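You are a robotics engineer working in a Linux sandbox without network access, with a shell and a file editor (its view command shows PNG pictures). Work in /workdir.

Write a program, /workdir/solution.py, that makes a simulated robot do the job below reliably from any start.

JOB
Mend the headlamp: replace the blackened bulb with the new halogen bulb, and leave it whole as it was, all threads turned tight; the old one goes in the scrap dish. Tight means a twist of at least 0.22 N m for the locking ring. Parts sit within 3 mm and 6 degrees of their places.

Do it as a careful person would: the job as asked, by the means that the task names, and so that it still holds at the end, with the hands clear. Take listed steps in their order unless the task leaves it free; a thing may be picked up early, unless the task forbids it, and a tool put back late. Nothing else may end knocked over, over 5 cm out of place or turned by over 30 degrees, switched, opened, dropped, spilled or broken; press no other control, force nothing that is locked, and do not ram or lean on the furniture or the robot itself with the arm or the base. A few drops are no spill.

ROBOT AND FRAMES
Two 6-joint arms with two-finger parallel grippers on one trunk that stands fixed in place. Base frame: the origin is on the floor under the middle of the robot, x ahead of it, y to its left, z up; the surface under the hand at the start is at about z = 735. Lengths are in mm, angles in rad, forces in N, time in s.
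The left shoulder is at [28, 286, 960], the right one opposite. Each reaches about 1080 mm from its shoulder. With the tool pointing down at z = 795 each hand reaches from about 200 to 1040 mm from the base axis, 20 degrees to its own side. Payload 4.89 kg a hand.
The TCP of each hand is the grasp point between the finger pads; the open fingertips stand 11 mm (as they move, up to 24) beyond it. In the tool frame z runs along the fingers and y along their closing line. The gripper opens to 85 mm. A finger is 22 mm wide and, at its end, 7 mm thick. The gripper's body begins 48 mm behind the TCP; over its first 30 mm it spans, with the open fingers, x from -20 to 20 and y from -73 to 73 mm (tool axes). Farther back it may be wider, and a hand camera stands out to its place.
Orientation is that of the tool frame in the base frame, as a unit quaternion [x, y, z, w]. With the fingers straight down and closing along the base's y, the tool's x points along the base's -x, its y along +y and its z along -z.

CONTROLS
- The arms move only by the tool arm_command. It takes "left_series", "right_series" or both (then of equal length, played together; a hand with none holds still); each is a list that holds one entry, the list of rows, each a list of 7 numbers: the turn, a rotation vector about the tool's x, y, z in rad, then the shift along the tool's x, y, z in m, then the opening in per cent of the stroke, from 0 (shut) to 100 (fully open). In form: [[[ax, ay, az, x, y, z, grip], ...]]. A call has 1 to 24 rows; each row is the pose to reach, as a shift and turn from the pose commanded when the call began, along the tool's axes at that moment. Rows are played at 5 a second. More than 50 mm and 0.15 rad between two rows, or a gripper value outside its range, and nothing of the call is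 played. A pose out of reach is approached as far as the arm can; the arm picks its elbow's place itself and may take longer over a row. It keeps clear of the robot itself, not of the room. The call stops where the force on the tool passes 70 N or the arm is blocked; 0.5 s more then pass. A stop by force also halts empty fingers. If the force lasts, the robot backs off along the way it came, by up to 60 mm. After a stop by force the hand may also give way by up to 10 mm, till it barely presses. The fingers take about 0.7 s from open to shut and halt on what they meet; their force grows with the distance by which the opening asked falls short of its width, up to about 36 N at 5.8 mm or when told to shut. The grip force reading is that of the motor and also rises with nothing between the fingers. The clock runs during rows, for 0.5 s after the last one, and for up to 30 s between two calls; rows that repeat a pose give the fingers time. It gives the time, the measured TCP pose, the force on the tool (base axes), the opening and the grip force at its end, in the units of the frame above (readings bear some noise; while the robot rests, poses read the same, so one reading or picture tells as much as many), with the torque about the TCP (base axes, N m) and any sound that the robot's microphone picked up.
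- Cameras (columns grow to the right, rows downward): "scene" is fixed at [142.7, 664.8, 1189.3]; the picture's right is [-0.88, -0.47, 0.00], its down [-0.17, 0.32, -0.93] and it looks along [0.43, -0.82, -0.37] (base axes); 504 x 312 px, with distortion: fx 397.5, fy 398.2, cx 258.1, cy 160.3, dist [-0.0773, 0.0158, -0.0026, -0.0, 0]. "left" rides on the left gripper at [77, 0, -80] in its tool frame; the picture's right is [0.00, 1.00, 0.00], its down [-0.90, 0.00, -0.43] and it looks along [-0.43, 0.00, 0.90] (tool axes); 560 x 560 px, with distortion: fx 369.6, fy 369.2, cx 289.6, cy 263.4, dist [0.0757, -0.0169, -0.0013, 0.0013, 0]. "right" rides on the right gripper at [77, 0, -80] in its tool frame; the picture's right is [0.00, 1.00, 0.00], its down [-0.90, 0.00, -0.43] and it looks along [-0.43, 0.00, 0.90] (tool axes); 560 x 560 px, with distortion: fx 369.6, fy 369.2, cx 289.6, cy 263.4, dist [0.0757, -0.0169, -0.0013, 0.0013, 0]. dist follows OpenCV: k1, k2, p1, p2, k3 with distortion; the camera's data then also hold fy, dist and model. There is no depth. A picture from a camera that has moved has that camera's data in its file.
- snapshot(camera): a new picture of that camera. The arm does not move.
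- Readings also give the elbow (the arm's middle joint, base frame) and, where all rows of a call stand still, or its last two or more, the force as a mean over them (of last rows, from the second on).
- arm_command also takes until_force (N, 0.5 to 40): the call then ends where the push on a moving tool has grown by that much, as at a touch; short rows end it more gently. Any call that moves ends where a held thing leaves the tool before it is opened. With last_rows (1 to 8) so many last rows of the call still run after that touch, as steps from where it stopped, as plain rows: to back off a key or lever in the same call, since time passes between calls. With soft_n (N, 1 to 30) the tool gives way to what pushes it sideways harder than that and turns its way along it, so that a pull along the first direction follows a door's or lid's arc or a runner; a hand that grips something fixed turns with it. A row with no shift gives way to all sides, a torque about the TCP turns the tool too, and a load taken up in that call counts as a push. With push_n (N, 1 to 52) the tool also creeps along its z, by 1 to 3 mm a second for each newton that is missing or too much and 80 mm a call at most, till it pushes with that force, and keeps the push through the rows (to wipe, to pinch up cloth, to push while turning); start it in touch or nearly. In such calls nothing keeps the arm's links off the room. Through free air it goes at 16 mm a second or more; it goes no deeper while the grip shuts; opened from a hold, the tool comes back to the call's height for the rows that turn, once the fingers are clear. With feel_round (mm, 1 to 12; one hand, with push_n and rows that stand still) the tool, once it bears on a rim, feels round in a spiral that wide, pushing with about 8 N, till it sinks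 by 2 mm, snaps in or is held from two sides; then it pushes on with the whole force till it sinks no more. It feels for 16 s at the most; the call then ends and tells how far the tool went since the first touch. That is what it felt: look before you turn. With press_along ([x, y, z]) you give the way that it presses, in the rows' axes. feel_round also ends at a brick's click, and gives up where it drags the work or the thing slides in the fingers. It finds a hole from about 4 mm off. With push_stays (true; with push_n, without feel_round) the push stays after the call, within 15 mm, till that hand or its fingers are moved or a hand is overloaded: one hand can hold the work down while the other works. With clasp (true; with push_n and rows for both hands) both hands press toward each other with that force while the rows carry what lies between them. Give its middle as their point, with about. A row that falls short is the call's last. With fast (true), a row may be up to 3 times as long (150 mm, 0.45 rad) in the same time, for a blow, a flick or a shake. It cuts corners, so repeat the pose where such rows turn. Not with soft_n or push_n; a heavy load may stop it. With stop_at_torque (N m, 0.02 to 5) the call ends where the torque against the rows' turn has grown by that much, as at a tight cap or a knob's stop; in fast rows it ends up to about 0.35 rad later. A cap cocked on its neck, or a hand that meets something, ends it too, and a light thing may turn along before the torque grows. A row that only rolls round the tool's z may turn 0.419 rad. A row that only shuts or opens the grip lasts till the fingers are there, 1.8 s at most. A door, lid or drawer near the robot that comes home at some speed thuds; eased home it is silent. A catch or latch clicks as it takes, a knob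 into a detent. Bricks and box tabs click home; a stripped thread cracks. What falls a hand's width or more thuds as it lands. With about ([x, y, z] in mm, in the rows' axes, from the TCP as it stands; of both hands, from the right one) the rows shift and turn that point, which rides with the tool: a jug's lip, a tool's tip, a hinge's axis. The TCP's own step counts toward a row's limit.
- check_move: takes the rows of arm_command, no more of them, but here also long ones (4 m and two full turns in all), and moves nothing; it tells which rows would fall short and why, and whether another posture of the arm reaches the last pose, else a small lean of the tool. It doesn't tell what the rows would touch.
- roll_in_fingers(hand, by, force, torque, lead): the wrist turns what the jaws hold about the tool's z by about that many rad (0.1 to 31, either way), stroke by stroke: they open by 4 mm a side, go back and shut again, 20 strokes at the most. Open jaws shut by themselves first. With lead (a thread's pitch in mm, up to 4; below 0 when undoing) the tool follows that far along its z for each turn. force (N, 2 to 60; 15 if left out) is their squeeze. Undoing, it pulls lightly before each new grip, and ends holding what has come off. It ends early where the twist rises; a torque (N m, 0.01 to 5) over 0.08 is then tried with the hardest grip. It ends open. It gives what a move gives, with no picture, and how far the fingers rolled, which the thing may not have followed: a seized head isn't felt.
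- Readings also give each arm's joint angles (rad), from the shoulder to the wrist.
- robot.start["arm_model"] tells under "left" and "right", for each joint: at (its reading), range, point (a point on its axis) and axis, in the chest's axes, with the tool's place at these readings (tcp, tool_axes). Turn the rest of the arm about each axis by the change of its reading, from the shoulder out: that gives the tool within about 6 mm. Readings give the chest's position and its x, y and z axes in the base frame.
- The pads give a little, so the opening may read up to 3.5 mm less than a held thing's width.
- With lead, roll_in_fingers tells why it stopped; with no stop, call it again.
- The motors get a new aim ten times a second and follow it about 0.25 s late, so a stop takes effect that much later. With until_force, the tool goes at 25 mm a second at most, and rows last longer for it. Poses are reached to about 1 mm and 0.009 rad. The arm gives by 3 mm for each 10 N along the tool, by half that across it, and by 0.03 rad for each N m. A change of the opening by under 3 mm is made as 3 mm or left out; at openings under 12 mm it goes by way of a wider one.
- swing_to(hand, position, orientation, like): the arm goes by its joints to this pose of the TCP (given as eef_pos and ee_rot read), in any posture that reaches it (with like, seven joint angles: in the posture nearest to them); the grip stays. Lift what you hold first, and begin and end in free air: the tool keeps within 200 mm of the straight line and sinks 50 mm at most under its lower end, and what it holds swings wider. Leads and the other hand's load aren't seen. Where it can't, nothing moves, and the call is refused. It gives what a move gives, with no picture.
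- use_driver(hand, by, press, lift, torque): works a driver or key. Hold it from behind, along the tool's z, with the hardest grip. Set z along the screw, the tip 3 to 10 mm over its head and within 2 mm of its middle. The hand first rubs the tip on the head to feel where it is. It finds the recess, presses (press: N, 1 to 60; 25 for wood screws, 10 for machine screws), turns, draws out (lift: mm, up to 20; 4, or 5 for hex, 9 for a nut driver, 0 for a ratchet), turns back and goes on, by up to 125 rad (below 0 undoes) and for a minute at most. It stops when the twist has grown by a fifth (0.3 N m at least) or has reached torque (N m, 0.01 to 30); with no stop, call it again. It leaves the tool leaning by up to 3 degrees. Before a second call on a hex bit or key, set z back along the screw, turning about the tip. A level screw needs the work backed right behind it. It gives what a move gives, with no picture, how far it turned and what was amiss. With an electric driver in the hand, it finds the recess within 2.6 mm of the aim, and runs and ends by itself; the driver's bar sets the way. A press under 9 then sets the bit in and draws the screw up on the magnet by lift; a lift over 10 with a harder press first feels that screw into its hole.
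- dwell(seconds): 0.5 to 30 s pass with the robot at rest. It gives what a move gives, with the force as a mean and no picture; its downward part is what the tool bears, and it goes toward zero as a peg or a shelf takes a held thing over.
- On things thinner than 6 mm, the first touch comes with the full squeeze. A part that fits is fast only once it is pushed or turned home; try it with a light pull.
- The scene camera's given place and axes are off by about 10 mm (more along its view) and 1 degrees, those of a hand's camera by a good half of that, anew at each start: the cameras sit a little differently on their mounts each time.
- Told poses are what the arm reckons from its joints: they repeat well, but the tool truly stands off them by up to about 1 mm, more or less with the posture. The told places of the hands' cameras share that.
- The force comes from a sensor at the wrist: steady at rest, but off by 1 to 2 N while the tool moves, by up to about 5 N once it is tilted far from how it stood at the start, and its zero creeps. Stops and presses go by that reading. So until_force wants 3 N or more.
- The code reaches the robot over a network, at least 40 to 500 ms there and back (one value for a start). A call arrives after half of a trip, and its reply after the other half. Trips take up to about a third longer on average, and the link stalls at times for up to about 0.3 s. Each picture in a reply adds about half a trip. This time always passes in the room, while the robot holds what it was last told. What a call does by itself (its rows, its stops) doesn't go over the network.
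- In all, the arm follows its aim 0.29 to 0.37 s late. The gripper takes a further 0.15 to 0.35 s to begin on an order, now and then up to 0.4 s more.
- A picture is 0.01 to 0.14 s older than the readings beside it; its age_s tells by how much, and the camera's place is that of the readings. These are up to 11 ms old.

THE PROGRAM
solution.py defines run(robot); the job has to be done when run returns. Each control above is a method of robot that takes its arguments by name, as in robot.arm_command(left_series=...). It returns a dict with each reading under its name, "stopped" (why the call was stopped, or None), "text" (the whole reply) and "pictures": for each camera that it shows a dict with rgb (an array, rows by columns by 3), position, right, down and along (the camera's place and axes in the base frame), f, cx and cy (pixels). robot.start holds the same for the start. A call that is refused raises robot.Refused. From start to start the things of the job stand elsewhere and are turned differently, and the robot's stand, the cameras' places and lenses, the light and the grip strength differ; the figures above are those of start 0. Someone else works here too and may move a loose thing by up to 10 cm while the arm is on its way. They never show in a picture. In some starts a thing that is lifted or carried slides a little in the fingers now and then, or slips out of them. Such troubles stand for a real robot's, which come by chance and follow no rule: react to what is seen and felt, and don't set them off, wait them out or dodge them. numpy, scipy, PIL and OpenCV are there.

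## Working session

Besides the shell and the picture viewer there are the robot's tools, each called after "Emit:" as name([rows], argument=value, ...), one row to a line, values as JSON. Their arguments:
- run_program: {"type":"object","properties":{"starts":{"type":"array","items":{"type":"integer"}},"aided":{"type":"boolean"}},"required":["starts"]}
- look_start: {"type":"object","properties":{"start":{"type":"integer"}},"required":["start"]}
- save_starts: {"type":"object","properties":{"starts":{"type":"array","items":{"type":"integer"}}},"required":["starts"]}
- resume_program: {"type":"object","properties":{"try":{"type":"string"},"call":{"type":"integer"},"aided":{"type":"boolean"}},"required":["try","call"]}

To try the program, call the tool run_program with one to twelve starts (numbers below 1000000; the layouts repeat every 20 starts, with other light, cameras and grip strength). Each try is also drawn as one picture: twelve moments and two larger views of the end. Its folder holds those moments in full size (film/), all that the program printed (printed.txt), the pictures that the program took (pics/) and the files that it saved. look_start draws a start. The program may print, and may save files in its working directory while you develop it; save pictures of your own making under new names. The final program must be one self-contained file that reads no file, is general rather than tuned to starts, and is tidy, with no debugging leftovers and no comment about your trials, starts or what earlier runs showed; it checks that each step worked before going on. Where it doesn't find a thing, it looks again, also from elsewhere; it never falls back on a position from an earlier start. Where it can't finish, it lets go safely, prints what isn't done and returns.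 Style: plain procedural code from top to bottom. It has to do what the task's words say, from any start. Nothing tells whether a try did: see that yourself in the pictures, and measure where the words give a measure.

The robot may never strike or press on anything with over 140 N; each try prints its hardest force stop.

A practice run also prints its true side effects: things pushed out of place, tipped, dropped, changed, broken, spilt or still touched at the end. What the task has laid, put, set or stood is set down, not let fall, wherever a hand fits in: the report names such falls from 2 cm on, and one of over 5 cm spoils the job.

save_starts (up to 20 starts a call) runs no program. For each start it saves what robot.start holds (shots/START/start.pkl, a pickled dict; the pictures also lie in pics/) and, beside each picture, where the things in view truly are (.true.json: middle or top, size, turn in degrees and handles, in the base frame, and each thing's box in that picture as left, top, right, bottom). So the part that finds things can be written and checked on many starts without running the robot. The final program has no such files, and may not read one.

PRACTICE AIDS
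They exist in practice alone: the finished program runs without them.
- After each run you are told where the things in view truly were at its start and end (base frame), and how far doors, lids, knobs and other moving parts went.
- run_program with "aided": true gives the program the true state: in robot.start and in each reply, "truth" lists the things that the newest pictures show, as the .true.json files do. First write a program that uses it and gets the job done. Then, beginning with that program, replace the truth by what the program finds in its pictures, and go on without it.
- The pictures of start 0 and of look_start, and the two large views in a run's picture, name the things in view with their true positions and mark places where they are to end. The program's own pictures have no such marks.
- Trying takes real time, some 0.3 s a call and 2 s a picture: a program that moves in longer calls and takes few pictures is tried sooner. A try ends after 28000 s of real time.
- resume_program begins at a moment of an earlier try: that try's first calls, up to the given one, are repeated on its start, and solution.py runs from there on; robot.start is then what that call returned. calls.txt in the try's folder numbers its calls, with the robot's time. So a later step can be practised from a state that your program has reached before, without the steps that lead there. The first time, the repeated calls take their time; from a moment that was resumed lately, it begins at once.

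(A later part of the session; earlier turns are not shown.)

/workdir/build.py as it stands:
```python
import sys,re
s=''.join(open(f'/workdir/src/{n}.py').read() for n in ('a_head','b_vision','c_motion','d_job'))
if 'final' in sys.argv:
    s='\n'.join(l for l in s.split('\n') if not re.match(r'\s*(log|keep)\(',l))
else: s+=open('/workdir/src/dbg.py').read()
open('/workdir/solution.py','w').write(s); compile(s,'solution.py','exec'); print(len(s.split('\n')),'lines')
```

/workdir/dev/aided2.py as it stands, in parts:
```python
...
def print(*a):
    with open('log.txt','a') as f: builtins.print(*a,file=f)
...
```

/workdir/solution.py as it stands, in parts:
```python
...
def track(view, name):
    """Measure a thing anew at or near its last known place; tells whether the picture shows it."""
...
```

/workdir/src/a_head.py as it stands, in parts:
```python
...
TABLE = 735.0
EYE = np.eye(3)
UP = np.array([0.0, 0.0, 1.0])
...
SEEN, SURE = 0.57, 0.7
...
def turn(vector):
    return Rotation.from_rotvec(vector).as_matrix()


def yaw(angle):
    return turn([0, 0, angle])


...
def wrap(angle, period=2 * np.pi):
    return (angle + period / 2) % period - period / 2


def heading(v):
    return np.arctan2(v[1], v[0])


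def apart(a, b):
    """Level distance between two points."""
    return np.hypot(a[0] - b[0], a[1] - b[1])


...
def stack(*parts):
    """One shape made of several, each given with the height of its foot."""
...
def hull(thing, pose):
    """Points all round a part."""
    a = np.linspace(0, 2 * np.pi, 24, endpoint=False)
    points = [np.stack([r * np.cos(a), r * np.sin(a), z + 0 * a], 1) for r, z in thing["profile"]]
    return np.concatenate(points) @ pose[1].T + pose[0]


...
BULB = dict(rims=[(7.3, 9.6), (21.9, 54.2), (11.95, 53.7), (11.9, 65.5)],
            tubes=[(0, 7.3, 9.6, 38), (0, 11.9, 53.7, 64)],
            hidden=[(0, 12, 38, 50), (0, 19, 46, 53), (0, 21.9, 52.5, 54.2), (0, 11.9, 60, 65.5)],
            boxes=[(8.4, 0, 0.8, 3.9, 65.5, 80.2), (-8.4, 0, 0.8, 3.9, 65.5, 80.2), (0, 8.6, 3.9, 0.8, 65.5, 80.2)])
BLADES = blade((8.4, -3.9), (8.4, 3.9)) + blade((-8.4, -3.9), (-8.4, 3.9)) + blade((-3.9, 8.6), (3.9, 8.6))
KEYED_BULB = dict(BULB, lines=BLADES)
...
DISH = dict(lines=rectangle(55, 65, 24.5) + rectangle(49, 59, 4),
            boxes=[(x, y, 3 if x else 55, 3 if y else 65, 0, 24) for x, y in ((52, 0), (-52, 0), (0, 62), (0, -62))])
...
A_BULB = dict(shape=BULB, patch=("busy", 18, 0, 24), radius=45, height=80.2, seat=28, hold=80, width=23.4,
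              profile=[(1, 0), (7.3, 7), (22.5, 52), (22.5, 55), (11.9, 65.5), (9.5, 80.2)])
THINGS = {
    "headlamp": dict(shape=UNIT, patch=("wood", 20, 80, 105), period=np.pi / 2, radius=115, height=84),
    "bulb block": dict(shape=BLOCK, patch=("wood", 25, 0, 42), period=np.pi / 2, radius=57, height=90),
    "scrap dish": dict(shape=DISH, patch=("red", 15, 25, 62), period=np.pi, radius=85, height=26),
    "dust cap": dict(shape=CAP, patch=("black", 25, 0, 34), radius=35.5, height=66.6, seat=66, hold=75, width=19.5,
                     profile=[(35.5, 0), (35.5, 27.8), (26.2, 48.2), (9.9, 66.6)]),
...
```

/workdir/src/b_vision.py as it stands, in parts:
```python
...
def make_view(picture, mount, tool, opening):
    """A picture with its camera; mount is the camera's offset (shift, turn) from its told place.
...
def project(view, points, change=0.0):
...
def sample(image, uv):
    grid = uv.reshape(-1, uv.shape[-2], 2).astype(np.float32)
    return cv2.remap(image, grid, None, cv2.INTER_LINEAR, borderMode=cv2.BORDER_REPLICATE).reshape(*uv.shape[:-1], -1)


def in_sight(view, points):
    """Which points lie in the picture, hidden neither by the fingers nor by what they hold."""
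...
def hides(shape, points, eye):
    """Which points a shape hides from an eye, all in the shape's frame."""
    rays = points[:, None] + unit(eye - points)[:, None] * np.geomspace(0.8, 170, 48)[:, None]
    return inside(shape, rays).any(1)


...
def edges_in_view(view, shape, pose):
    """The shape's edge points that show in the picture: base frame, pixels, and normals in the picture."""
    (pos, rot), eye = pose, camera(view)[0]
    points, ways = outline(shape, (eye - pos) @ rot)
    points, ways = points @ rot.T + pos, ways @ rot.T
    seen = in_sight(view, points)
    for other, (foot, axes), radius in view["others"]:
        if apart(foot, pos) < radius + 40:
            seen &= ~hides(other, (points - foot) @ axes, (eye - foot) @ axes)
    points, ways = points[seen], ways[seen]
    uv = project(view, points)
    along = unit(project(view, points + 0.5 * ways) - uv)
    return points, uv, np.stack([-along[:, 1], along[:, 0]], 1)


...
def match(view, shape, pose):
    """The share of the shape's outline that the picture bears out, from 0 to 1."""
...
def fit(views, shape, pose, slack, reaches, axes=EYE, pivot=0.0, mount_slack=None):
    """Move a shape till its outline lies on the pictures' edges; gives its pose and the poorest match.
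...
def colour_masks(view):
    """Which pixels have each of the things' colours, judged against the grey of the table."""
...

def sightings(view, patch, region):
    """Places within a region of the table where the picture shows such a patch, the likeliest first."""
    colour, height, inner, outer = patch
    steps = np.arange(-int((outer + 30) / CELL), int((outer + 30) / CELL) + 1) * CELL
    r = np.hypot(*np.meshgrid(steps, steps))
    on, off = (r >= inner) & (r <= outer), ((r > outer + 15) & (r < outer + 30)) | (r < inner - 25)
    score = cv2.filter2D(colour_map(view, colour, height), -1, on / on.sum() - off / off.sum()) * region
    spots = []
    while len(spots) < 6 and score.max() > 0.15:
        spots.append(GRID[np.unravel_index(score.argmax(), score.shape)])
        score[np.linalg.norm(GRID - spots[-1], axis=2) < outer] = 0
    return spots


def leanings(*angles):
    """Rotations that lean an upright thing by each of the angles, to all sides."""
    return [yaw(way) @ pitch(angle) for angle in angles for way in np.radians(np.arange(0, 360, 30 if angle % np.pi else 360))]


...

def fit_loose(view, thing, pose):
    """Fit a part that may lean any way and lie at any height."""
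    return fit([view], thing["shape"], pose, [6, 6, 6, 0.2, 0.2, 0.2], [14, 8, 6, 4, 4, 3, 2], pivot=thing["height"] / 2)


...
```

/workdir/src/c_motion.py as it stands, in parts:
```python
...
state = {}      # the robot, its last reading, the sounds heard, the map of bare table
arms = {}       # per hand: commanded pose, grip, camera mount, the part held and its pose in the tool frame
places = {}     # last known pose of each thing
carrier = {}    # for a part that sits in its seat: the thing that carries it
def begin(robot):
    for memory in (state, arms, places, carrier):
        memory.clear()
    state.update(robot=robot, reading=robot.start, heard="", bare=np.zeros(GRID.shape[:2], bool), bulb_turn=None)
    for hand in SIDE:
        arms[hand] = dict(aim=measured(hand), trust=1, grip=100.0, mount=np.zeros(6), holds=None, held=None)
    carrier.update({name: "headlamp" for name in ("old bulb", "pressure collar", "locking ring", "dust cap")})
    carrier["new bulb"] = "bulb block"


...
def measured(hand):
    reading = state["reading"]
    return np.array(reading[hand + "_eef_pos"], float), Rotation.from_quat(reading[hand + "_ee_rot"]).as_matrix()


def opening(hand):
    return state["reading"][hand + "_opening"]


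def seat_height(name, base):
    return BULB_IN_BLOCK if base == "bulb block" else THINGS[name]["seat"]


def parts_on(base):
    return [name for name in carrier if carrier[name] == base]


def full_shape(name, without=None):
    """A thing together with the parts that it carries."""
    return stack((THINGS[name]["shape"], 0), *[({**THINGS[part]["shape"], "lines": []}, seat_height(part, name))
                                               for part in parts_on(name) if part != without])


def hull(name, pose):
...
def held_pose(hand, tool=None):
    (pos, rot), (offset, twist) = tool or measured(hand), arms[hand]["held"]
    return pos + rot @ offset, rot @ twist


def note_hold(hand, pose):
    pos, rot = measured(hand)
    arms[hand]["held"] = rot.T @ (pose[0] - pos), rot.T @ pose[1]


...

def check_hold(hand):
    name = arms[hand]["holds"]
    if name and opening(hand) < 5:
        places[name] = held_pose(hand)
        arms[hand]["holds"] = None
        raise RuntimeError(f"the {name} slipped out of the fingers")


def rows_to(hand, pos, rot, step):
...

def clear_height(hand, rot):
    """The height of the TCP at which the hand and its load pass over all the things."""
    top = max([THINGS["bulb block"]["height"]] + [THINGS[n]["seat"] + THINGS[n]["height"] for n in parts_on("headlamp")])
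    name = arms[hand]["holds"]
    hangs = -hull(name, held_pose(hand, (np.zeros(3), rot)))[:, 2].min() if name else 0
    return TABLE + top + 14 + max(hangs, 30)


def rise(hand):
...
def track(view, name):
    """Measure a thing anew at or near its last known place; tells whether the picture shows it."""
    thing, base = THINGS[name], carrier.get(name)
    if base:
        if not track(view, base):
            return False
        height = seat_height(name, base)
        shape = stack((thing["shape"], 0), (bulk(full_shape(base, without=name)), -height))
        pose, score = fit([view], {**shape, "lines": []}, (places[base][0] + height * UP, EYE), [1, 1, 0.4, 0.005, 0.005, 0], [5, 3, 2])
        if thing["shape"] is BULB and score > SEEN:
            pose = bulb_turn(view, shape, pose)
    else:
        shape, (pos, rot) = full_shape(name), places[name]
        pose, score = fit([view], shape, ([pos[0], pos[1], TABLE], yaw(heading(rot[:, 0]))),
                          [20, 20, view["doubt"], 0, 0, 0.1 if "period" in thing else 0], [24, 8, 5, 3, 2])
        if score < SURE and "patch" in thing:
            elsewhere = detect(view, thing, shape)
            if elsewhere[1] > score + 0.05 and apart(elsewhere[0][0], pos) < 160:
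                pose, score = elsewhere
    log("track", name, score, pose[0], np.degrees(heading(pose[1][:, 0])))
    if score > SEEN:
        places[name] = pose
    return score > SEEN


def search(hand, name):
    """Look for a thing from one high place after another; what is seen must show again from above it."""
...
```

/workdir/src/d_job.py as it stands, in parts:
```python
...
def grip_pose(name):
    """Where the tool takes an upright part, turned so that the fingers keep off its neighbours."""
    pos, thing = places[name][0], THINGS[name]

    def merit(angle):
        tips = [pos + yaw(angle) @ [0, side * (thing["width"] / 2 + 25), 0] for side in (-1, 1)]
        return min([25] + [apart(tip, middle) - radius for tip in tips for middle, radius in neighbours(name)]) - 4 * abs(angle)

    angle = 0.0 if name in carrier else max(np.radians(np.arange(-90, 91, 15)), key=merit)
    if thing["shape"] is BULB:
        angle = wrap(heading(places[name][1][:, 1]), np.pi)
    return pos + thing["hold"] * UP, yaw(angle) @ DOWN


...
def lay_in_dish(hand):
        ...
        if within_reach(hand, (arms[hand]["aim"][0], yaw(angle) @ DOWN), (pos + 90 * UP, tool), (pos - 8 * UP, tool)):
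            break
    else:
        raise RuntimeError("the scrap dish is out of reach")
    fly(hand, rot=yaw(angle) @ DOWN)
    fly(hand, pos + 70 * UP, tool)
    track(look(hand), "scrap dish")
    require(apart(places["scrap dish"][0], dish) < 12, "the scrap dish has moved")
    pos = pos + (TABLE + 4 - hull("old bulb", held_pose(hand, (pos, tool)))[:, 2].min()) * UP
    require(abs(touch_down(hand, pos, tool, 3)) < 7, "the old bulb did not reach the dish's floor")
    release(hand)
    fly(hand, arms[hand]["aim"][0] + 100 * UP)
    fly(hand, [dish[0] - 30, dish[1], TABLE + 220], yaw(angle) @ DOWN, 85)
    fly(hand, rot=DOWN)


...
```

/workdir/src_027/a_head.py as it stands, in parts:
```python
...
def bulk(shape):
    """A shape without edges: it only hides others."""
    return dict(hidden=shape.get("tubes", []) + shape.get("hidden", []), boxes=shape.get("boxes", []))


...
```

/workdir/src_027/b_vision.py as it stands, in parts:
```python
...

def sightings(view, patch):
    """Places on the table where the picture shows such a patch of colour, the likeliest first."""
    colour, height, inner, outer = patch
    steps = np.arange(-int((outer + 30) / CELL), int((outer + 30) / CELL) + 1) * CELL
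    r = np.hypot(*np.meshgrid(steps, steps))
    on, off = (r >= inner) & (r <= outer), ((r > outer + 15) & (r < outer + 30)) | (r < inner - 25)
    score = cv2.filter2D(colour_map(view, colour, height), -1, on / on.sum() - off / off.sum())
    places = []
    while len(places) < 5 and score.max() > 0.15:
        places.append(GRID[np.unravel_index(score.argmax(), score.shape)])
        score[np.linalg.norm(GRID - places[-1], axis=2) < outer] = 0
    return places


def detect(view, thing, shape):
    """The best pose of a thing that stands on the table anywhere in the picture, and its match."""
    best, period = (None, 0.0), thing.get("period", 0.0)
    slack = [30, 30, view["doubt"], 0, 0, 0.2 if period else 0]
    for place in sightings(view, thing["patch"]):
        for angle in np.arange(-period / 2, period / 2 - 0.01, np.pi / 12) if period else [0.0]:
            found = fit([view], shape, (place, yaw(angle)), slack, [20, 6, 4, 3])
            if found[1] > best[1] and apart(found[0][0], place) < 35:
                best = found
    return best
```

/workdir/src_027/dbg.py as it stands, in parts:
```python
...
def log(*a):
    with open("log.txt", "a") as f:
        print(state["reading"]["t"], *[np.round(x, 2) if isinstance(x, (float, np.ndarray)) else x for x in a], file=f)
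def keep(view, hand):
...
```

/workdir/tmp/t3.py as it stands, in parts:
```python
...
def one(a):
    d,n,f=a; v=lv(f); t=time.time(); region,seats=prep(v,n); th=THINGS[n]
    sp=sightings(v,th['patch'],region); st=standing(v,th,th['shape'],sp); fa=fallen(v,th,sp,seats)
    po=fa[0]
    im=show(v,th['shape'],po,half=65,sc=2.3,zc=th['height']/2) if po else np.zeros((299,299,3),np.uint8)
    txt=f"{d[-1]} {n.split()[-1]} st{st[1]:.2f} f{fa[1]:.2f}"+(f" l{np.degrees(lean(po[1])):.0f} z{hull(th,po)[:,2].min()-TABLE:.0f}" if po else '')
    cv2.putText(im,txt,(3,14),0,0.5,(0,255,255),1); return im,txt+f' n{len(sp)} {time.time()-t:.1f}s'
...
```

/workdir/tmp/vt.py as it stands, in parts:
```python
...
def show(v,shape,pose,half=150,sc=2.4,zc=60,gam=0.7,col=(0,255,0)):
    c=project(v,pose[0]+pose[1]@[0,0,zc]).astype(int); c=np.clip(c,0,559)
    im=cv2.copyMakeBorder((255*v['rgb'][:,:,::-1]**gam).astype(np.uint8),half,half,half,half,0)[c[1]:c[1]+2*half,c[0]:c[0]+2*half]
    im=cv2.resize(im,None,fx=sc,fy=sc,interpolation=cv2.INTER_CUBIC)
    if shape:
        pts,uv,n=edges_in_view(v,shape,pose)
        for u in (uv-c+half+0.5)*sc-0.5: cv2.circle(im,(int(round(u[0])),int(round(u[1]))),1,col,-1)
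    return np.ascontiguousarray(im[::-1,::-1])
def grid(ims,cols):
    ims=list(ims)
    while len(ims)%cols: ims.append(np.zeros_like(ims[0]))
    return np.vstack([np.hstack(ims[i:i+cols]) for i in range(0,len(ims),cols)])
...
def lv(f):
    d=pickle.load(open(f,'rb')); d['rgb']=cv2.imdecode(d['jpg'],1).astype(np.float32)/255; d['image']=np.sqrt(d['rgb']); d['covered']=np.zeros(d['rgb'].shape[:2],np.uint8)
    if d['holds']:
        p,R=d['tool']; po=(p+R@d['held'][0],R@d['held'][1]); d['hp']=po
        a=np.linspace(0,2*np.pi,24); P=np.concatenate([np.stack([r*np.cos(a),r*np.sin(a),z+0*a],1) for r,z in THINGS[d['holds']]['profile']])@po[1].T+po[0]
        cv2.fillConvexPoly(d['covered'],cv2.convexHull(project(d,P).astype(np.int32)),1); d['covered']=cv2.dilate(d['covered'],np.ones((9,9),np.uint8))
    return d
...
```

```bash
cd /workdir; cp -r src src_029_fallen; cat > tmp/edit1.py <<'EOF'
import re
def sub(f,a,b,n=1):
    s=open(f).read(); assert s.count(a)>=1,(f,a); 
    if n==1: assert s.count(a)==1,(f,a,s.count(a))
    open(f,'w').write(s.replace(a,b))
def cut(f,name):
    s=open(f).read(); m=re.search(r'^def '+name+r'\(.*?(?=^def |^# -----|\Z)',s,re.S|re.M); assert m,name
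    open(f,'w').write(s[:m.start()]+s[m.end():])
def put(f,name,new):
    s=open(f).read(); m=re.search(r'^def '+name+r'\(.*?(?=^def |^# -----|\Z)',s,re.S|re.M); assert m,name
    open(f,'w').write(s[:m.start()]+new.strip('\n')+'\n\n\n'+s[m.end():])
A,B,C,D=['src/'+n+'.py' for n in ('a_head','b_vision','c_motion','d_job')]
EOF
cat > tmp/e2.py <<'EOF'
exec(open('tmp/edit1.py').read())
# ---- vision
sub(B,'''    for other, (foot, axes), radius in view["others"]:
        if apart(foot, pos) < radius + 40:
            seen &= ~hides(other, (points - foot) @ axes, (eye - foot) @ axes)
''','''    for other, (foot, axes) in view["others"]:
        seen &= ~hides(other, (points - foot) @ axes, (eye - foot) @ axes)
''')
for n in ('leanings','fit_loose','fallen'): cut(B,n)
put(B,'standing','''
def detect(view, thing, shape):
    """The best pose of a thing that stands on the table anywhere in the picture, and its match."""
    best, period = (None, 0.0), thing.get("period", 0.0)
    slack = [30, 30, view["doubt"], 0, 0, 0.2 if period else 0]
    for spot in sightings(view, thing["patch"]):
        for angle in np.arange(-period / 2, period / 2 - 0.01, np.pi / 12) if period else [0.0]:
            found = fit([view], shape, (spot, yaw(angle)), slack, [20, 6, 4, 3])
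            if found[1] > best[1] and apart(found[0][0], spot) < 35:
                best = found
    return best
''')
sub(B,'''def sightings(view, patch, region):
    """Places within a region of the table where''','''def sightings(view, patch):
    """Places on the table where''')
sub(B,"off / off.sum()) * region","off / off.sum())")
s=open(B).read().rstrip('\n')+'\n\n'; open(B,'w').write(s)
# ---- motion
cut(C,'hull')
put(C,'full_shape','''
def full_shape(name, without=None):
    """A thing together with the parts that it carries."""
    parts = [(THINGS[part]["shape"], seat_height(part, name)) for part in parts_on(name) if part != without]
    return stack((THINGS[name]["shape"], 0), *parts)
''')
put(C,'check_hold','''
def check_hold(hand):
    name = arms[hand]["holds"]
    if name and opening(hand) < 5:
        arms[hand]["holds"] = None
        del places[name]
        raise RuntimeError(f"the {name} slipped out of the fingers")
''')
put(C,'clear_height','''
def clear_height(hand, rot):
    """The height of the TCP at which the hand and its load pass over all the things."""
    tops = [THINGS[n]["seat"] + THINGS[n]["height"] for n in PARTS if carrier.get(n) == "headlamp" or is_lost(n)]
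    name = arms[hand]["holds"]
    hangs = -hull(THINGS[name], held_pose(hand, (np.zeros(3), rot)))[:, 2].min() if name else 0
    return TABLE + max([THINGS["bulb block"]["height"]] + tops) + 14 + max(hangs, 30)
''')
sub(C,'''def full_shape(''','''def is_lost(name):
    return name not in places and name not in carrier


def full_shape(''')
put(C,'look','''
def measure_hold(hand, view):
    """See how the held part sits in the fingers, also if it has slid or tipped between them."""
    thing, pose, axes = THINGS[arms[hand]["holds"]], held_pose(hand), view["tool"][1]
    shape, spin = (KEYED_BULB, 0.03) if thing is A_BULB else (thing["shape"], 0)
    pivot, play = thing["hold"] - 18, 0.4 + abs(opening(hand) - thing["width"]) / 2
    best = fit([view], shape, pose, [2, 0.4, 0, 0.002, 0.004, spin], [12, 5, 3, 2], axes, pivot)
    for tip in (0.0, -0.15, 0.15, -0.3, 0.3):
        middle, rot = pose[0] + pivot * pose[1][:, 2], turn(tip * axes[:, 1]) @ pose[1]
        slid = fit([view], shape, (middle - pivot * rot[:, 2], rot), [8, play, 8, 0.02, 0.15, 3 * spin],
                   [36, 12, 6, 4, 3, 2], axes, pivot)
        if slid[1] > best[1] + (0.06 if slid[0][0][2] < pose[0][2] else 0.14):
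            best = slid
        if best[1] > 0.62:
            break
    log("in hand", arms[hand]["holds"], best[1], axes.T @ (best[0][0] + pivot * best[0][1][:, 2] - view["tool"][0]), np.degrees(axes.T @ best[0][1][:, 2])[:2])
    if best[1] > 0.4:
        note_hold(hand, best[0])


def look(hand):
    """Take a picture with a hand's camera; a held part is measured in it and then masked out."""
    arm = arms[hand]
    view = make_view(state["robot"].snapshot(camera=hand)["pictures"][hand], arm["mount"], measured(hand), opening(hand))
    if arm["holds"]:
        measure_hold(hand, view)
        corners = project(view, hull(THINGS[arm["holds"]], held_pose(hand))).astype(np.int32)
        cv2.fillConvexPoly(view["covered"], cv2.convexHull(corners), 1)
        view["covered"] = cv2.dilate(view["covered"], np.ones((9, 9), np.uint8))
    keep(view, hand)
    return view
''')
put(C,'bulb_turn','''
def bulb_turn(view, pose):
    """Turn a bulb's pose about its axis till the three blades fit the picture."""
    tries = [fit([view], KEYED_BULB, (pose[0], pose[1] @ yaw(angle)), [0.2, 0.2, 0, 0, 0, 0.08], [4, 2], pose[1])[0]
             for angle in np.radians(np.arange(0, 360, 8))]
    return max(tries, key=lambda tried: match(view, dict(BULB, lines=BLADES, rims=[]), tried))
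''')
sub(C,'''        height = seat_height(name, base)
        shape = stack((thing["shape"], 0), (bulk(full_shape(base, without=name)), -height))
        pose, score = fit([view], {**shape, "lines": []}, (places[base][0] + height * UP, EYE), [1, 1, 0.4, 0.005, 0.005, 0], [5, 3, 2])
        if thing["shape"] is BULB and score > SEEN:
            pose = bulb_turn(view, shape, pose)
''','''        view = {**view, "others": [(full_shape(base, without=name), places[base])]}
        home = places[base][0] + seat_height(name, base) * UP
        pose, score = fit([view], thing["shape"], (home, EYE), [1, 1, 0.4, 0.005, 0.005, 0], [5, 3, 2])
        if thing is A_BULB and score > SEEN:
            pose = bulb_turn(view, pose)
''')
s=open(A).read().rstrip('\n')+'\nPARTS = [name for name in THINGS if "seat" in THINGS[name]]\n\n'; open(A,'w').write(s)
sub(D,'''    if thing["shape"] is BULB:
        angle = wrap(heading(places[name][1][:, 1]), np.pi)
''','')
sub(D,'hull("old bulb", ','hull(A_BULB, ')
EOF
python3 tmp/e2.py; python3 build.py; sed -n '/^def bulk/,/^$/p' src_027/a_head.py; sed -n '/^def bulb_turn/,/^$/p' src_027/c_motion.py; sed -n 1,25p src_027/d_job.py
```

```text
1019 lines
def bulk(shape):
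    """A shape without edges: it only hides others."""
    return dict(hidden=shape.get("tubes", []) + shape.get("hidden", []), boxes=shape.get("boxes", []))

def bulb_turn(view, shape, pose):
    """Turn a bulb's pose about its axis till the three blades fit the picture."""
    blades = {**bulk(shape), "lines": BULB["lines"]}
    tries = [fit([view], shape, (pose[0], pose[1] @ yaw(angle)), [0.2, 0.2, 0, 0, 0, 0.08], [4, 2], pose[1])[0]
             for angle in np.radians(np.arange(0, 360, 8))]
    return max(tries, key=lambda tried: match(view, blades, tried))


# ---------------------------------------------------------------- picking up and setting down

def neighbours(name):
    """Middle and radius of all the other things that stand on the table."""
    busy = [name, *carrier, *[arm["holds"] for arm in arms.values()]]
    return [(places[other][0], THINGS[other]["radius"]) for other in places if other not in busy]


def grip_pose(name):
    """Where the tool takes an upright part, turned so that the fingers keep off its neighbours."""
    pos, thing = places[name][0], THINGS[name]

    def merit(angle):
        tips = [pos + yaw(angle) @ [0, side * (thing["width"] / 2 + 25), 0] for side in (-1, 1)]
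        return min([25] + [apart(tip, middle) - radius for tip in tips for middle, radius in neighbours(name)]) - 4 * abs(angle)

    angle = 0.0 if name in carrier else max(np.radians(np.arange(-90, 91, 15)), key=merit)
    return pos + thing["hold"] * UP, yaw(angle) @ DOWN


def find_part(hand, name):
    """Hover over a part till it is seen right under the open fingers."""
    for _ in range(5):
        base = carrier.get(name)
```

```bash
cd /workdir; cat > tmp/stat1.py <<'EOF'
import sys,re,glob,numpy as np
np.set_printoptions(precision=2,suppress=True,linewidth=200)
def nums(s): return [float(x) for x in re.findall(r'-?\d+\.?\d*(?:e[-+]?\d+)?',s)]
S={'dust cap':66,'locking ring':72,'pressure collar':82,'old bulb':28,'new bulb':28}
off={}
for d in sorted(sum([glob.glob(a) for a in sys.argv[1:]],[])):
    lamp=None; row=[]; phase=0; prev=None
    for l in open(d+'/log.txt'):
        if 'done put the old' in l: phase=1
        m=re.match(r'([\d.]+) track (\D+) ([\d.]+) \[(.*?)\](.*)',l)
        if not m: continue
        p=np.array(nums(m[4])); a=nums(m[5])[0]
        if m[2]=='headlamp': lamp=(p,a)
        elif prev=='headlamp' and m[2] in S:
            e=p-lamp[0]-[0,0,S[m[2]]]; off.setdefault((m[2],phase),[]).append(np.r_[e,float(m[3])])
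            if 'bulb' in m[2]: row.append(f"{m[2][0]}{a-lamp[1]:.1f}")
        elif prev=='bulb block' and m[2]=='new bulb': row.append(f"b{(a-blk+45)%90-45:.1f}")
        if m[2]=='bulb block': blk=a
        prev=m[2]
    if lamp: print(d[5:],'lamp yaw',lamp[1],*row)
for k,v in off.items():
    v=np.array(v); print(k,len(v),'mean',v.mean(0),'min',v.min(0),'max',v.max(0))
EOF
python3 tmp/stat1.py 'runs/021_*' 'runs/024_*' 'runs/025_*' 'runs/026_*' 'runs/027_*'
```

```text
021_start107 lamp yaw 0.71
021_start19 lamp yaw 0.1 o-0.1 o1.9 b-1.5 b0.1 n3.3
021_start200 lamp yaw -0.25
021_start201 lamp yaw -0.06 o-0.1 o-0.1 b-0.1 b-0.1 n2.7
021_start202 lamp yaw -0.14
021_start203 lamp yaw -0.1 o-0.4 o-0.1 b1.4 b1.1 n-2.1
021_start204 lamp yaw 0.03
021_start205 lamp yaw -0.33 o-0.4 o-0.0 b0.1 b-0.0 n0.2
021_start206 lamp yaw 0.19
021_start208 lamp yaw -0.15 o-0.1 o0.2 b0.8 b1.2 n-0.1
021_start212 lamp yaw -0.47 o-0.0 o-0.1 b-0.8 b-1.0 n2.5
021_start213 lamp yaw -0.03
024_start107 lamp yaw 0.73
024_start200 lamp yaw 0.1
024_start202 lamp yaw -0.09
024_start204 lamp yaw 0.16
024_start206 lamp yaw -0.02
024_start213 lamp yaw -0.09
024_start214 lamp yaw -0.05
024_start215 lamp yaw -0.21
024_start216 lamp yaw 0.5
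024_start217 lamp yaw 0.44
024_start218 lamp yaw 0.19
024_start219 lamp yaw -0.35
025_start200 lamp yaw -0.11 o1.7 o-0.3 b0.4 b0.4 n0.4
025_start204 lamp yaw -0.0 o-0.1 o-0.2 b-0.8 b-0.9 n0.8
025_start208 lamp yaw -0.14 o-0.0 o0.1 b-0.4 b0.1 n0.1
026_start300 lamp yaw 0.27 o-0.4 o0.1 b0.5 b0.2 n0.1
026_start301 lamp yaw 0.06 o-0.2 o-0.0 b0.0 b0.8 n2.0
027_start302 lamp yaw -0.12 o1.8 o-0.1 b0.7 b-0.3 n0.2
027_start303 lamp yaw -0.23 o-0.2 o0.1 b1.5 b1.6 n-1.6
027_start304 lamp yaw 0.0 o0.1 o-0.1 b-0.7 b-0.8 n2.3
027_start305 lamp yaw 0.1 o-0.4 o1.5 b0.0 b2.6 n1.6
027_start306 lamp yaw -0.16 o-0.0 o-0.1 b0.2 b0.7 n0.4
027_start307 lamp yaw 0.07 o-0.2 o-0.1 b-1.3 b-1.4 n0.6
027_start308 lamp yaw -1.0 o1.9 o-0.4 b1.2 b-0.2 n-0.3
027_start309 lamp yaw 0.07 o-0.5 o2.0 b-0.1 b-1.5 n4.2
027_start310 lamp yaw -0.58 o-0.1 o-0.1 b-0.0 b-0.6 n1.0
027_start311 lamp yaw -0.0 o-0.3 o-0.2 b-0.0 b0.8 n-0.4
027_start312 lamp yaw -0.04 o-0.2 o1.3 b-0.6 b-0.6 n2.7
027_start313 lamp yaw -0.08 o0.1 o0.1 b-1.1 b-1.2 n3.1
('dust cap', 0) 59 mean [-0.03 -0.02  0.    0.9 ] min [-0.1  -0.05 -0.14  0.79] max [0.08 0.01 0.16 0.94]
('locking ring', 0) 59 mean [ 0.02 -0.04  0.11  0.83] min [-0.15 -0.11 -0.03  0.77] max [0.15 0.03 0.2  0.89]
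('pressure collar', 0) 55 mean [ 0.28  0.02 -0.14  0.87] min [-0.27 -0.07 -0.27  0.84] max [ 0.51  0.28 -0.01  0.9 ]
('old bulb', 0) 46 mean [ 0.1  -0.    0.03  0.83] min [-0.01 -0.07 -0.05  0.77] max [0.24 0.1  0.08 0.89]
('new bulb', 0) 9 mean [ 0.06  0.01 -0.01  0.83] min [-0.33 -0.74 -0.08  0.78] max [0.54 0.52 0.07 0.88]
('new bulb', 1) 14 mean [ 0.58  0.24 -2.    0.78] min [ -0.39  -0.32 -28.     0.23] max [9.53 3.37 0.06 0.86]
('pressure collar', 1) 13 mean [-0.    0.07 -0.13  0.87] min [-0.37 -0.22 -0.25  0.83] max [ 0.45  0.38 -0.03  0.9 ]
('locking ring', 1) 13 mean [ 0.03 -0.06  0.11  0.84] min [-0.11 -0.13 -0.04  0.79] max [0.2  0.02 0.18 0.87]
('dust cap', 1) 13 mean [-0.02 -0.01 -0.03  0.89] min [-0.08 -0.03 -0.09  0.8 ] max [0.07 0.01 0.11 0.92]
```

```bash
cd /workdir; cat runs/027_start309/printed.txt; ls runs/027_start309/film; ls runs/027_start309/pics | head -5; ls runs/027_start309/pics | wc -l; grep -n "in hand new bulb" runs/027_start30[2-4]/log.txt
```

```text
Trying to press on the dust cap: the fingers missed the dust cap.
The headlamp is mended.
00_0s.png
01_16s.png
02_39s.png
03_58s.png
04_75s.png
05_92s.png
06_184s.png
07_231s.png
08_271s.png
09_322s.png
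10_434s.png
11_491s.png
000_left.json
000_left.png
000_right.json
000_right.png
000_scene.json
118
runs/027_start302/log.txt:94:337.3 in hand new bulb 0.65 [ 0.04  0.21 18.21] [0.2  0.25]
runs/027_start302/log.txt:97:341.0 in hand new bulb 0.73 [-0.07  0.13 18.21] [0.25 0.26]
runs/027_start303/log.txt:94:317.1 in hand new bulb 0.63 [ 1.000e-02 -3.600e-01  1.727e+01] [-0.12 -0.11]
runs/027_start303/log.txt:97:320.5 in hand new bulb 0.65 [ 1.000e-02 -2.400e-01  1.727e+01] [-0.11 -0.13]
runs/027_start304/log.txt:94:306.7 in hand new bulb 0.61 [-0.94 -0.52 17.89] [-0.02  0.23]
runs/027_start304/log.txt:97:310.4 in hand new bulb 0.66 [-0.55 -0.56 17.89] [0.04 0.24]
```

```bash
cd /workdir; cat > tmp/e3.py <<'EOF'
exec(open('tmp/edit1.py').read())
put(C,'bulb_turn','''
def bulb_turn(view, pose, base):
    """Turn a bulb's pose about its axis till the three blades fit the picture; keyed, it stands square to its base."""
    blades = dict(lines=BLADES, hidden=BULB["tubes"] + BULB["hidden"], boxes=BULB["boxes"])
    tries = [fit([view], KEYED_BULB, (pose[0], pose[1] @ yaw(angle)), [0.2, 0.2, 0, 0, 0, 0.08], [4, 2], pose[1])[0]
             for angle in np.radians(np.arange(0, 360, 8))]
    pos, rot = max(tries, key=lambda tried: match(view, blades, tried))
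    skew = wrap(heading(rot[:, 0]) - heading(places[base][1][:, 0]), np.pi / 2)
    return pos, rot @ yaw(-skew) if abs(skew) < 0.06 else rot
''')
sub(C,"pose = bulb_turn(view, pose)","pose = bulb_turn(view, pose, base)")
sub(C,'''    shape, spin = (KEYED_BULB, 0.03) if thing is A_BULB else (thing["shape"], 0)''','''    shape, spin = (KEYED_BULB, 0.1) if thing is A_BULB else (thing["shape"], 0)''')
sub(C,"[2, 0.4, 0, 0.002, 0.004, spin]","[2, 0.4, 0, 0.002, 0.004, 0]")
sub(C,"0.02, 0.15, 3 * spin]","0.02, 0.15, spin]")
EOF
python3 tmp/e3.py; python3 build.py
cat > tmp/neg.py <<'EOF'
import sys,glob,pickle,re,time
src=open('solution.py').read(); exec(src)
def log(*a): LOG.append(a)
LOG=[]
exec(open('tmp/vt.py').read().split('\n',2)[2])
def setup(f):
    v=lv(f); v['others']=[]; v.setdefault('doubt',0)
    places.clear(); places.update(v['places']); carrier.clear(); carrier.update(v['carrier']); return v
def views(d):
    out=[]; cur=None
    for l in open(d+'/log.txt'):
        m=re.match(r'([\d.]+) (v\d+) ',l)
        if m: cur=[d+'/'+m[2]+'.pkl',[]]; out.append(cur)
        m=re.match(r'([\d.]+) track (\D+) ([\d.]+) ',l)
        if m and cur: cur[1].append((m[2],float(m[3])))
    return out
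if __name__=='__main__':
  nxt={'locking ring':'dust cap','pressure collar':'locking ring','old bulb':'pressure collar','new bulb':'pressure collar'}
  for d in sorted(glob.glob('runs/027_*')):
    row=[]
    for f,T in views(d):
        if len(T)==2 and T[0][0]=='headlamp':
            v=setup(f); n=T[1][0]; LOG.clear(); track(v,n); row.append(f"{n.split()[-1][:3]}{T[1][1]:.2f}/{LOG[-1][2]:.2f}")
            if n in nxt:
                v=setup(f); carrier[nxt[n]]='headlamp'; LOG.clear(); track(v,nxt[n]); row[-1]+=f"(-{LOG[-1][2]:.2f}{'L' if len(LOG)==1 else ''})"
    print(d[-3:],*row)
EOF
python3 tmp/neg.py
```

```text
1022 lines
302 cap0.89/0.89 cap0.90/0.90 rin0.86/0.86(-0.52L) rin0.83/0.83(-0.49L) col0.89/0.88(-0.50) col0.89/0.89(-0.48) bul0.83/0.82(-0.32) bul0.85/0.85(-0.29) bul0.82/0.83(-0.40) col0.89/0.89(-0.45) rin0.87/0.87(-0.51L) cap0.89/0.89
303 cap0.92/0.92 cap0.93/0.92 rin0.88/0.88(-0.50L) rin0.87/0.87(-0.50L) col0.88/0.88(-0.52) col0.89/0.90(-0.50) bul0.84/0.83(-0.32) bul0.81/0.80(-0.34) bul0.86/0.86(-0.31) col0.87/0.87(-0.51) rin0.86/0.86(-0.52L) cap0.92/0.92
304 cap0.92/0.91 cap0.88/0.88 rin0.85/0.85(-0.49L) rin0.86/0.86(-0.49L) col0.86/0.86(-0.49) col0.88/0.88(-0.45) bul0.81/0.82(-0.40) bul0.84/0.83(-0.39) bul0.84/0.83(-0.39) col0.88/0.87(-0.40) rin0.86/0.86(-0.51L) cap0.89/0.88
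305 cap0.86/0.86 cap0.83/0.84 rin0.79/0.79(-0.54L) rin0.77/0.77(-0.51L) col0.85/0.85(-0.45) col0.85/0.85(-0.42) bul0.83/0.83(-0.37) bul0.84/0.84(-0.32)
306 cap0.90/0.90 cap0.89/0.88 rin0.84/0.84(-0.51L) rin0.85/0.85(-0.49L) col0.86/0.87(-0.49) col0.88/0.88(-0.46) bul0.86/0.85(-0.34) bul0.85/0.85(-0.38) bul0.83/0.83(-0.39) col0.87/0.87(-0.44) rin0.87/0.86(-0.49L) cap0.91/0.91
307 cap0.88/0.87 cap0.89/0.89 rin0.83/0.83(-0.50L) rin0.81/0.80(-0.47L) col0.86/0.85(-0.46) col0.87/0.86(-0.41) bul0.78/0.78(-0.36) bul0.82/0.82(-0.37) bul0.82/0.81(-0.38) col0.87/0.88(-0.39) rin0.81/0.80(-0.49L) cap0.87/0.86
308 cap0.89/0.89 cap0.88/0.88 rin0.83/0.83(-0.49L) rin0.79/0.79(-0.49L) col0.84/0.83(-0.46) col0.86/0.85(-0.46) bul0.84/0.84(-0.36) bul0.86/0.86(-0.41) bul0.76/0.76(-0.38) col0.85/0.85(-0.46) rin0.80/0.80(-0.50L) cap0.91/0.90
309 cap0.83/0.83 cap0.84/0.84 rin0.80/0.80(-0.53L) rin0.78/0.78(-0.51L) col0.84/0.85(-0.45) col0.85/0.85(-0.42) bul0.87/0.88(-0.34) bul0.85/0.85(-0.34) bul0.81/0.81(-0.35) col0.83/0.83(-0.51) rin0.82/0.83(-0.52L) cap0.85/0.86
310 cap0.91/0.91 cap0.91/0.91 rin0.83/0.82(-0.50L) rin0.81/0.81(-0.49L) col0.86/0.86(-0.48) col0.88/0.87(-0.48) bul0.81/0.80(-0.31) bul0.83/0.83(-0.34) bul0.79/0.79(-0.36) col0.87/0.87(-0.43) rin0.83/0.83(-0.50L) cap0.91/0.92
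311 cap0.92/0.92 cap0.92/0.91 rin0.84/0.84(-0.54L) rin0.84/0.84(-0.52L) col0.85/0.85(-0.51) col0.89/0.89(-0.49) bul0.82/0.82(-0.41) bul0.83/0.84(-0.36) bul0.83/0.83(-0.36) col0.90/0.90(-0.45) rin0.85/0.84(-0.53L) cap0.92/0.92
312 cap0.82/0.82 cap0.79/0.79 rin0.81/0.81(-0.52L) rin0.78/0.79(-0.50L) col0.87/0.87(-0.45) col0.88/0.89(-0.48) bul0.85/0.85(-0.38) bul0.81/0.82(-0.35) bul0.78/0.79(-0.39) col0.84/0.84(-0.44) rin0.79/0.79(-0.52L) cap0.80/0.80
313 cap0.89/0.89 cap0.89/0.88 rin0.86/0.86(-0.54L) rin0.83/0.84(-0.52L) col0.89/0.89(-0.49) col0.88/0.87(-0.47) bul0.80/0.79(-0.33) bul0.86/0.86(-0.31) bul0.82/0.82(-0.40) col0.89/0.89(-0.44) rin0.87/0.86(-0.53L) cap0.89/0.88
```

```bash
cd /workdir; cat > tmp/dish.py <<'EOF'
__name__='x'
exec(open('tmp/neg.py').read())
def filled(view):
    pos, rot = places["scrap dish"]
    floor = np.stack(np.meshgrid(np.arange(-46, 47.0), np.arange(-56, 57.0), [10.0]), -1)[:, :, 0] @ rot.T + pos
    red = sample(colour_masks(view)["red"].astype(np.float32), project(view, floor))[...,0]
    return 1-red[in_sight(view,floor)].mean(), in_sight(view,floor).mean()
ims=[]
for d in sorted(glob.glob('runs/02[5-7]_*')):
    V=views(d); row=[]
    for i,(f,T) in enumerate(V):
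        if T and T[0][0]=='scrap dish' and len(row)==0:
            v=setup(f); track(v,'scrap dish'); row.append(np.round(filled(v),3))
        if not T and i>20 and V[i-1][1] and V[i-1][1][0][0]=='scrap dish':
            v=setup(f); LOG.clear(); track(v,'scrap dish'); row+= [np.round(filled(v),3),round(LOG[-1][2],2)]; ims.append(show(v,DISH,places['scrap dish'],half=130,sc=1,zc=10))
    print(d,*row)
cv2.imwrite('tmp/o.png',grid(ims,6))
EOF
python3 tmp/dish.py
```

```text
runs/025_start200 [0. 1.] [0.11 1.  ] 0.76
runs/025_start204 [0. 1.] [0.11 1.  ] 0.81
runs/025_start208 [0. 1.] [0.11 1.  ] 0.81
runs/026_start300 [0. 1.] [0.1 1. ] 0.77
runs/026_start301 [0. 1.] [0.11 1.  ] 0.7
runs/027_start302 [0. 1.] [0.12 1.  ] 0.83
runs/027_start303 [0. 1.] [0.12 1.  ] 0.74
runs/027_start304 [0. 1.] [0.11 1.  ] 0.83
runs/027_start305 [0. 1.] [0.11 1.  ] 0.81
runs/027_start306 [0. 1.] [0.1 1. ] 0.73
runs/027_start307 [0. 1.] [0.12 1.  ] 0.73
runs/027_start308 [0. 1.] [0.12 1.  ] 0.79
runs/027_start309 [0. 1.] [0.11 1.  ] 0.8
runs/027_start310 [0. 1.] [0.11 1.  ] 0.8
runs/027_start311 [0. 1.] [0.1 1. ] 0.84
runs/027_start312 [0. 1.] [0.12 1.  ] 0.85
runs/027_start313 [0. 1.] [0.11 1.  ] 0.78
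```

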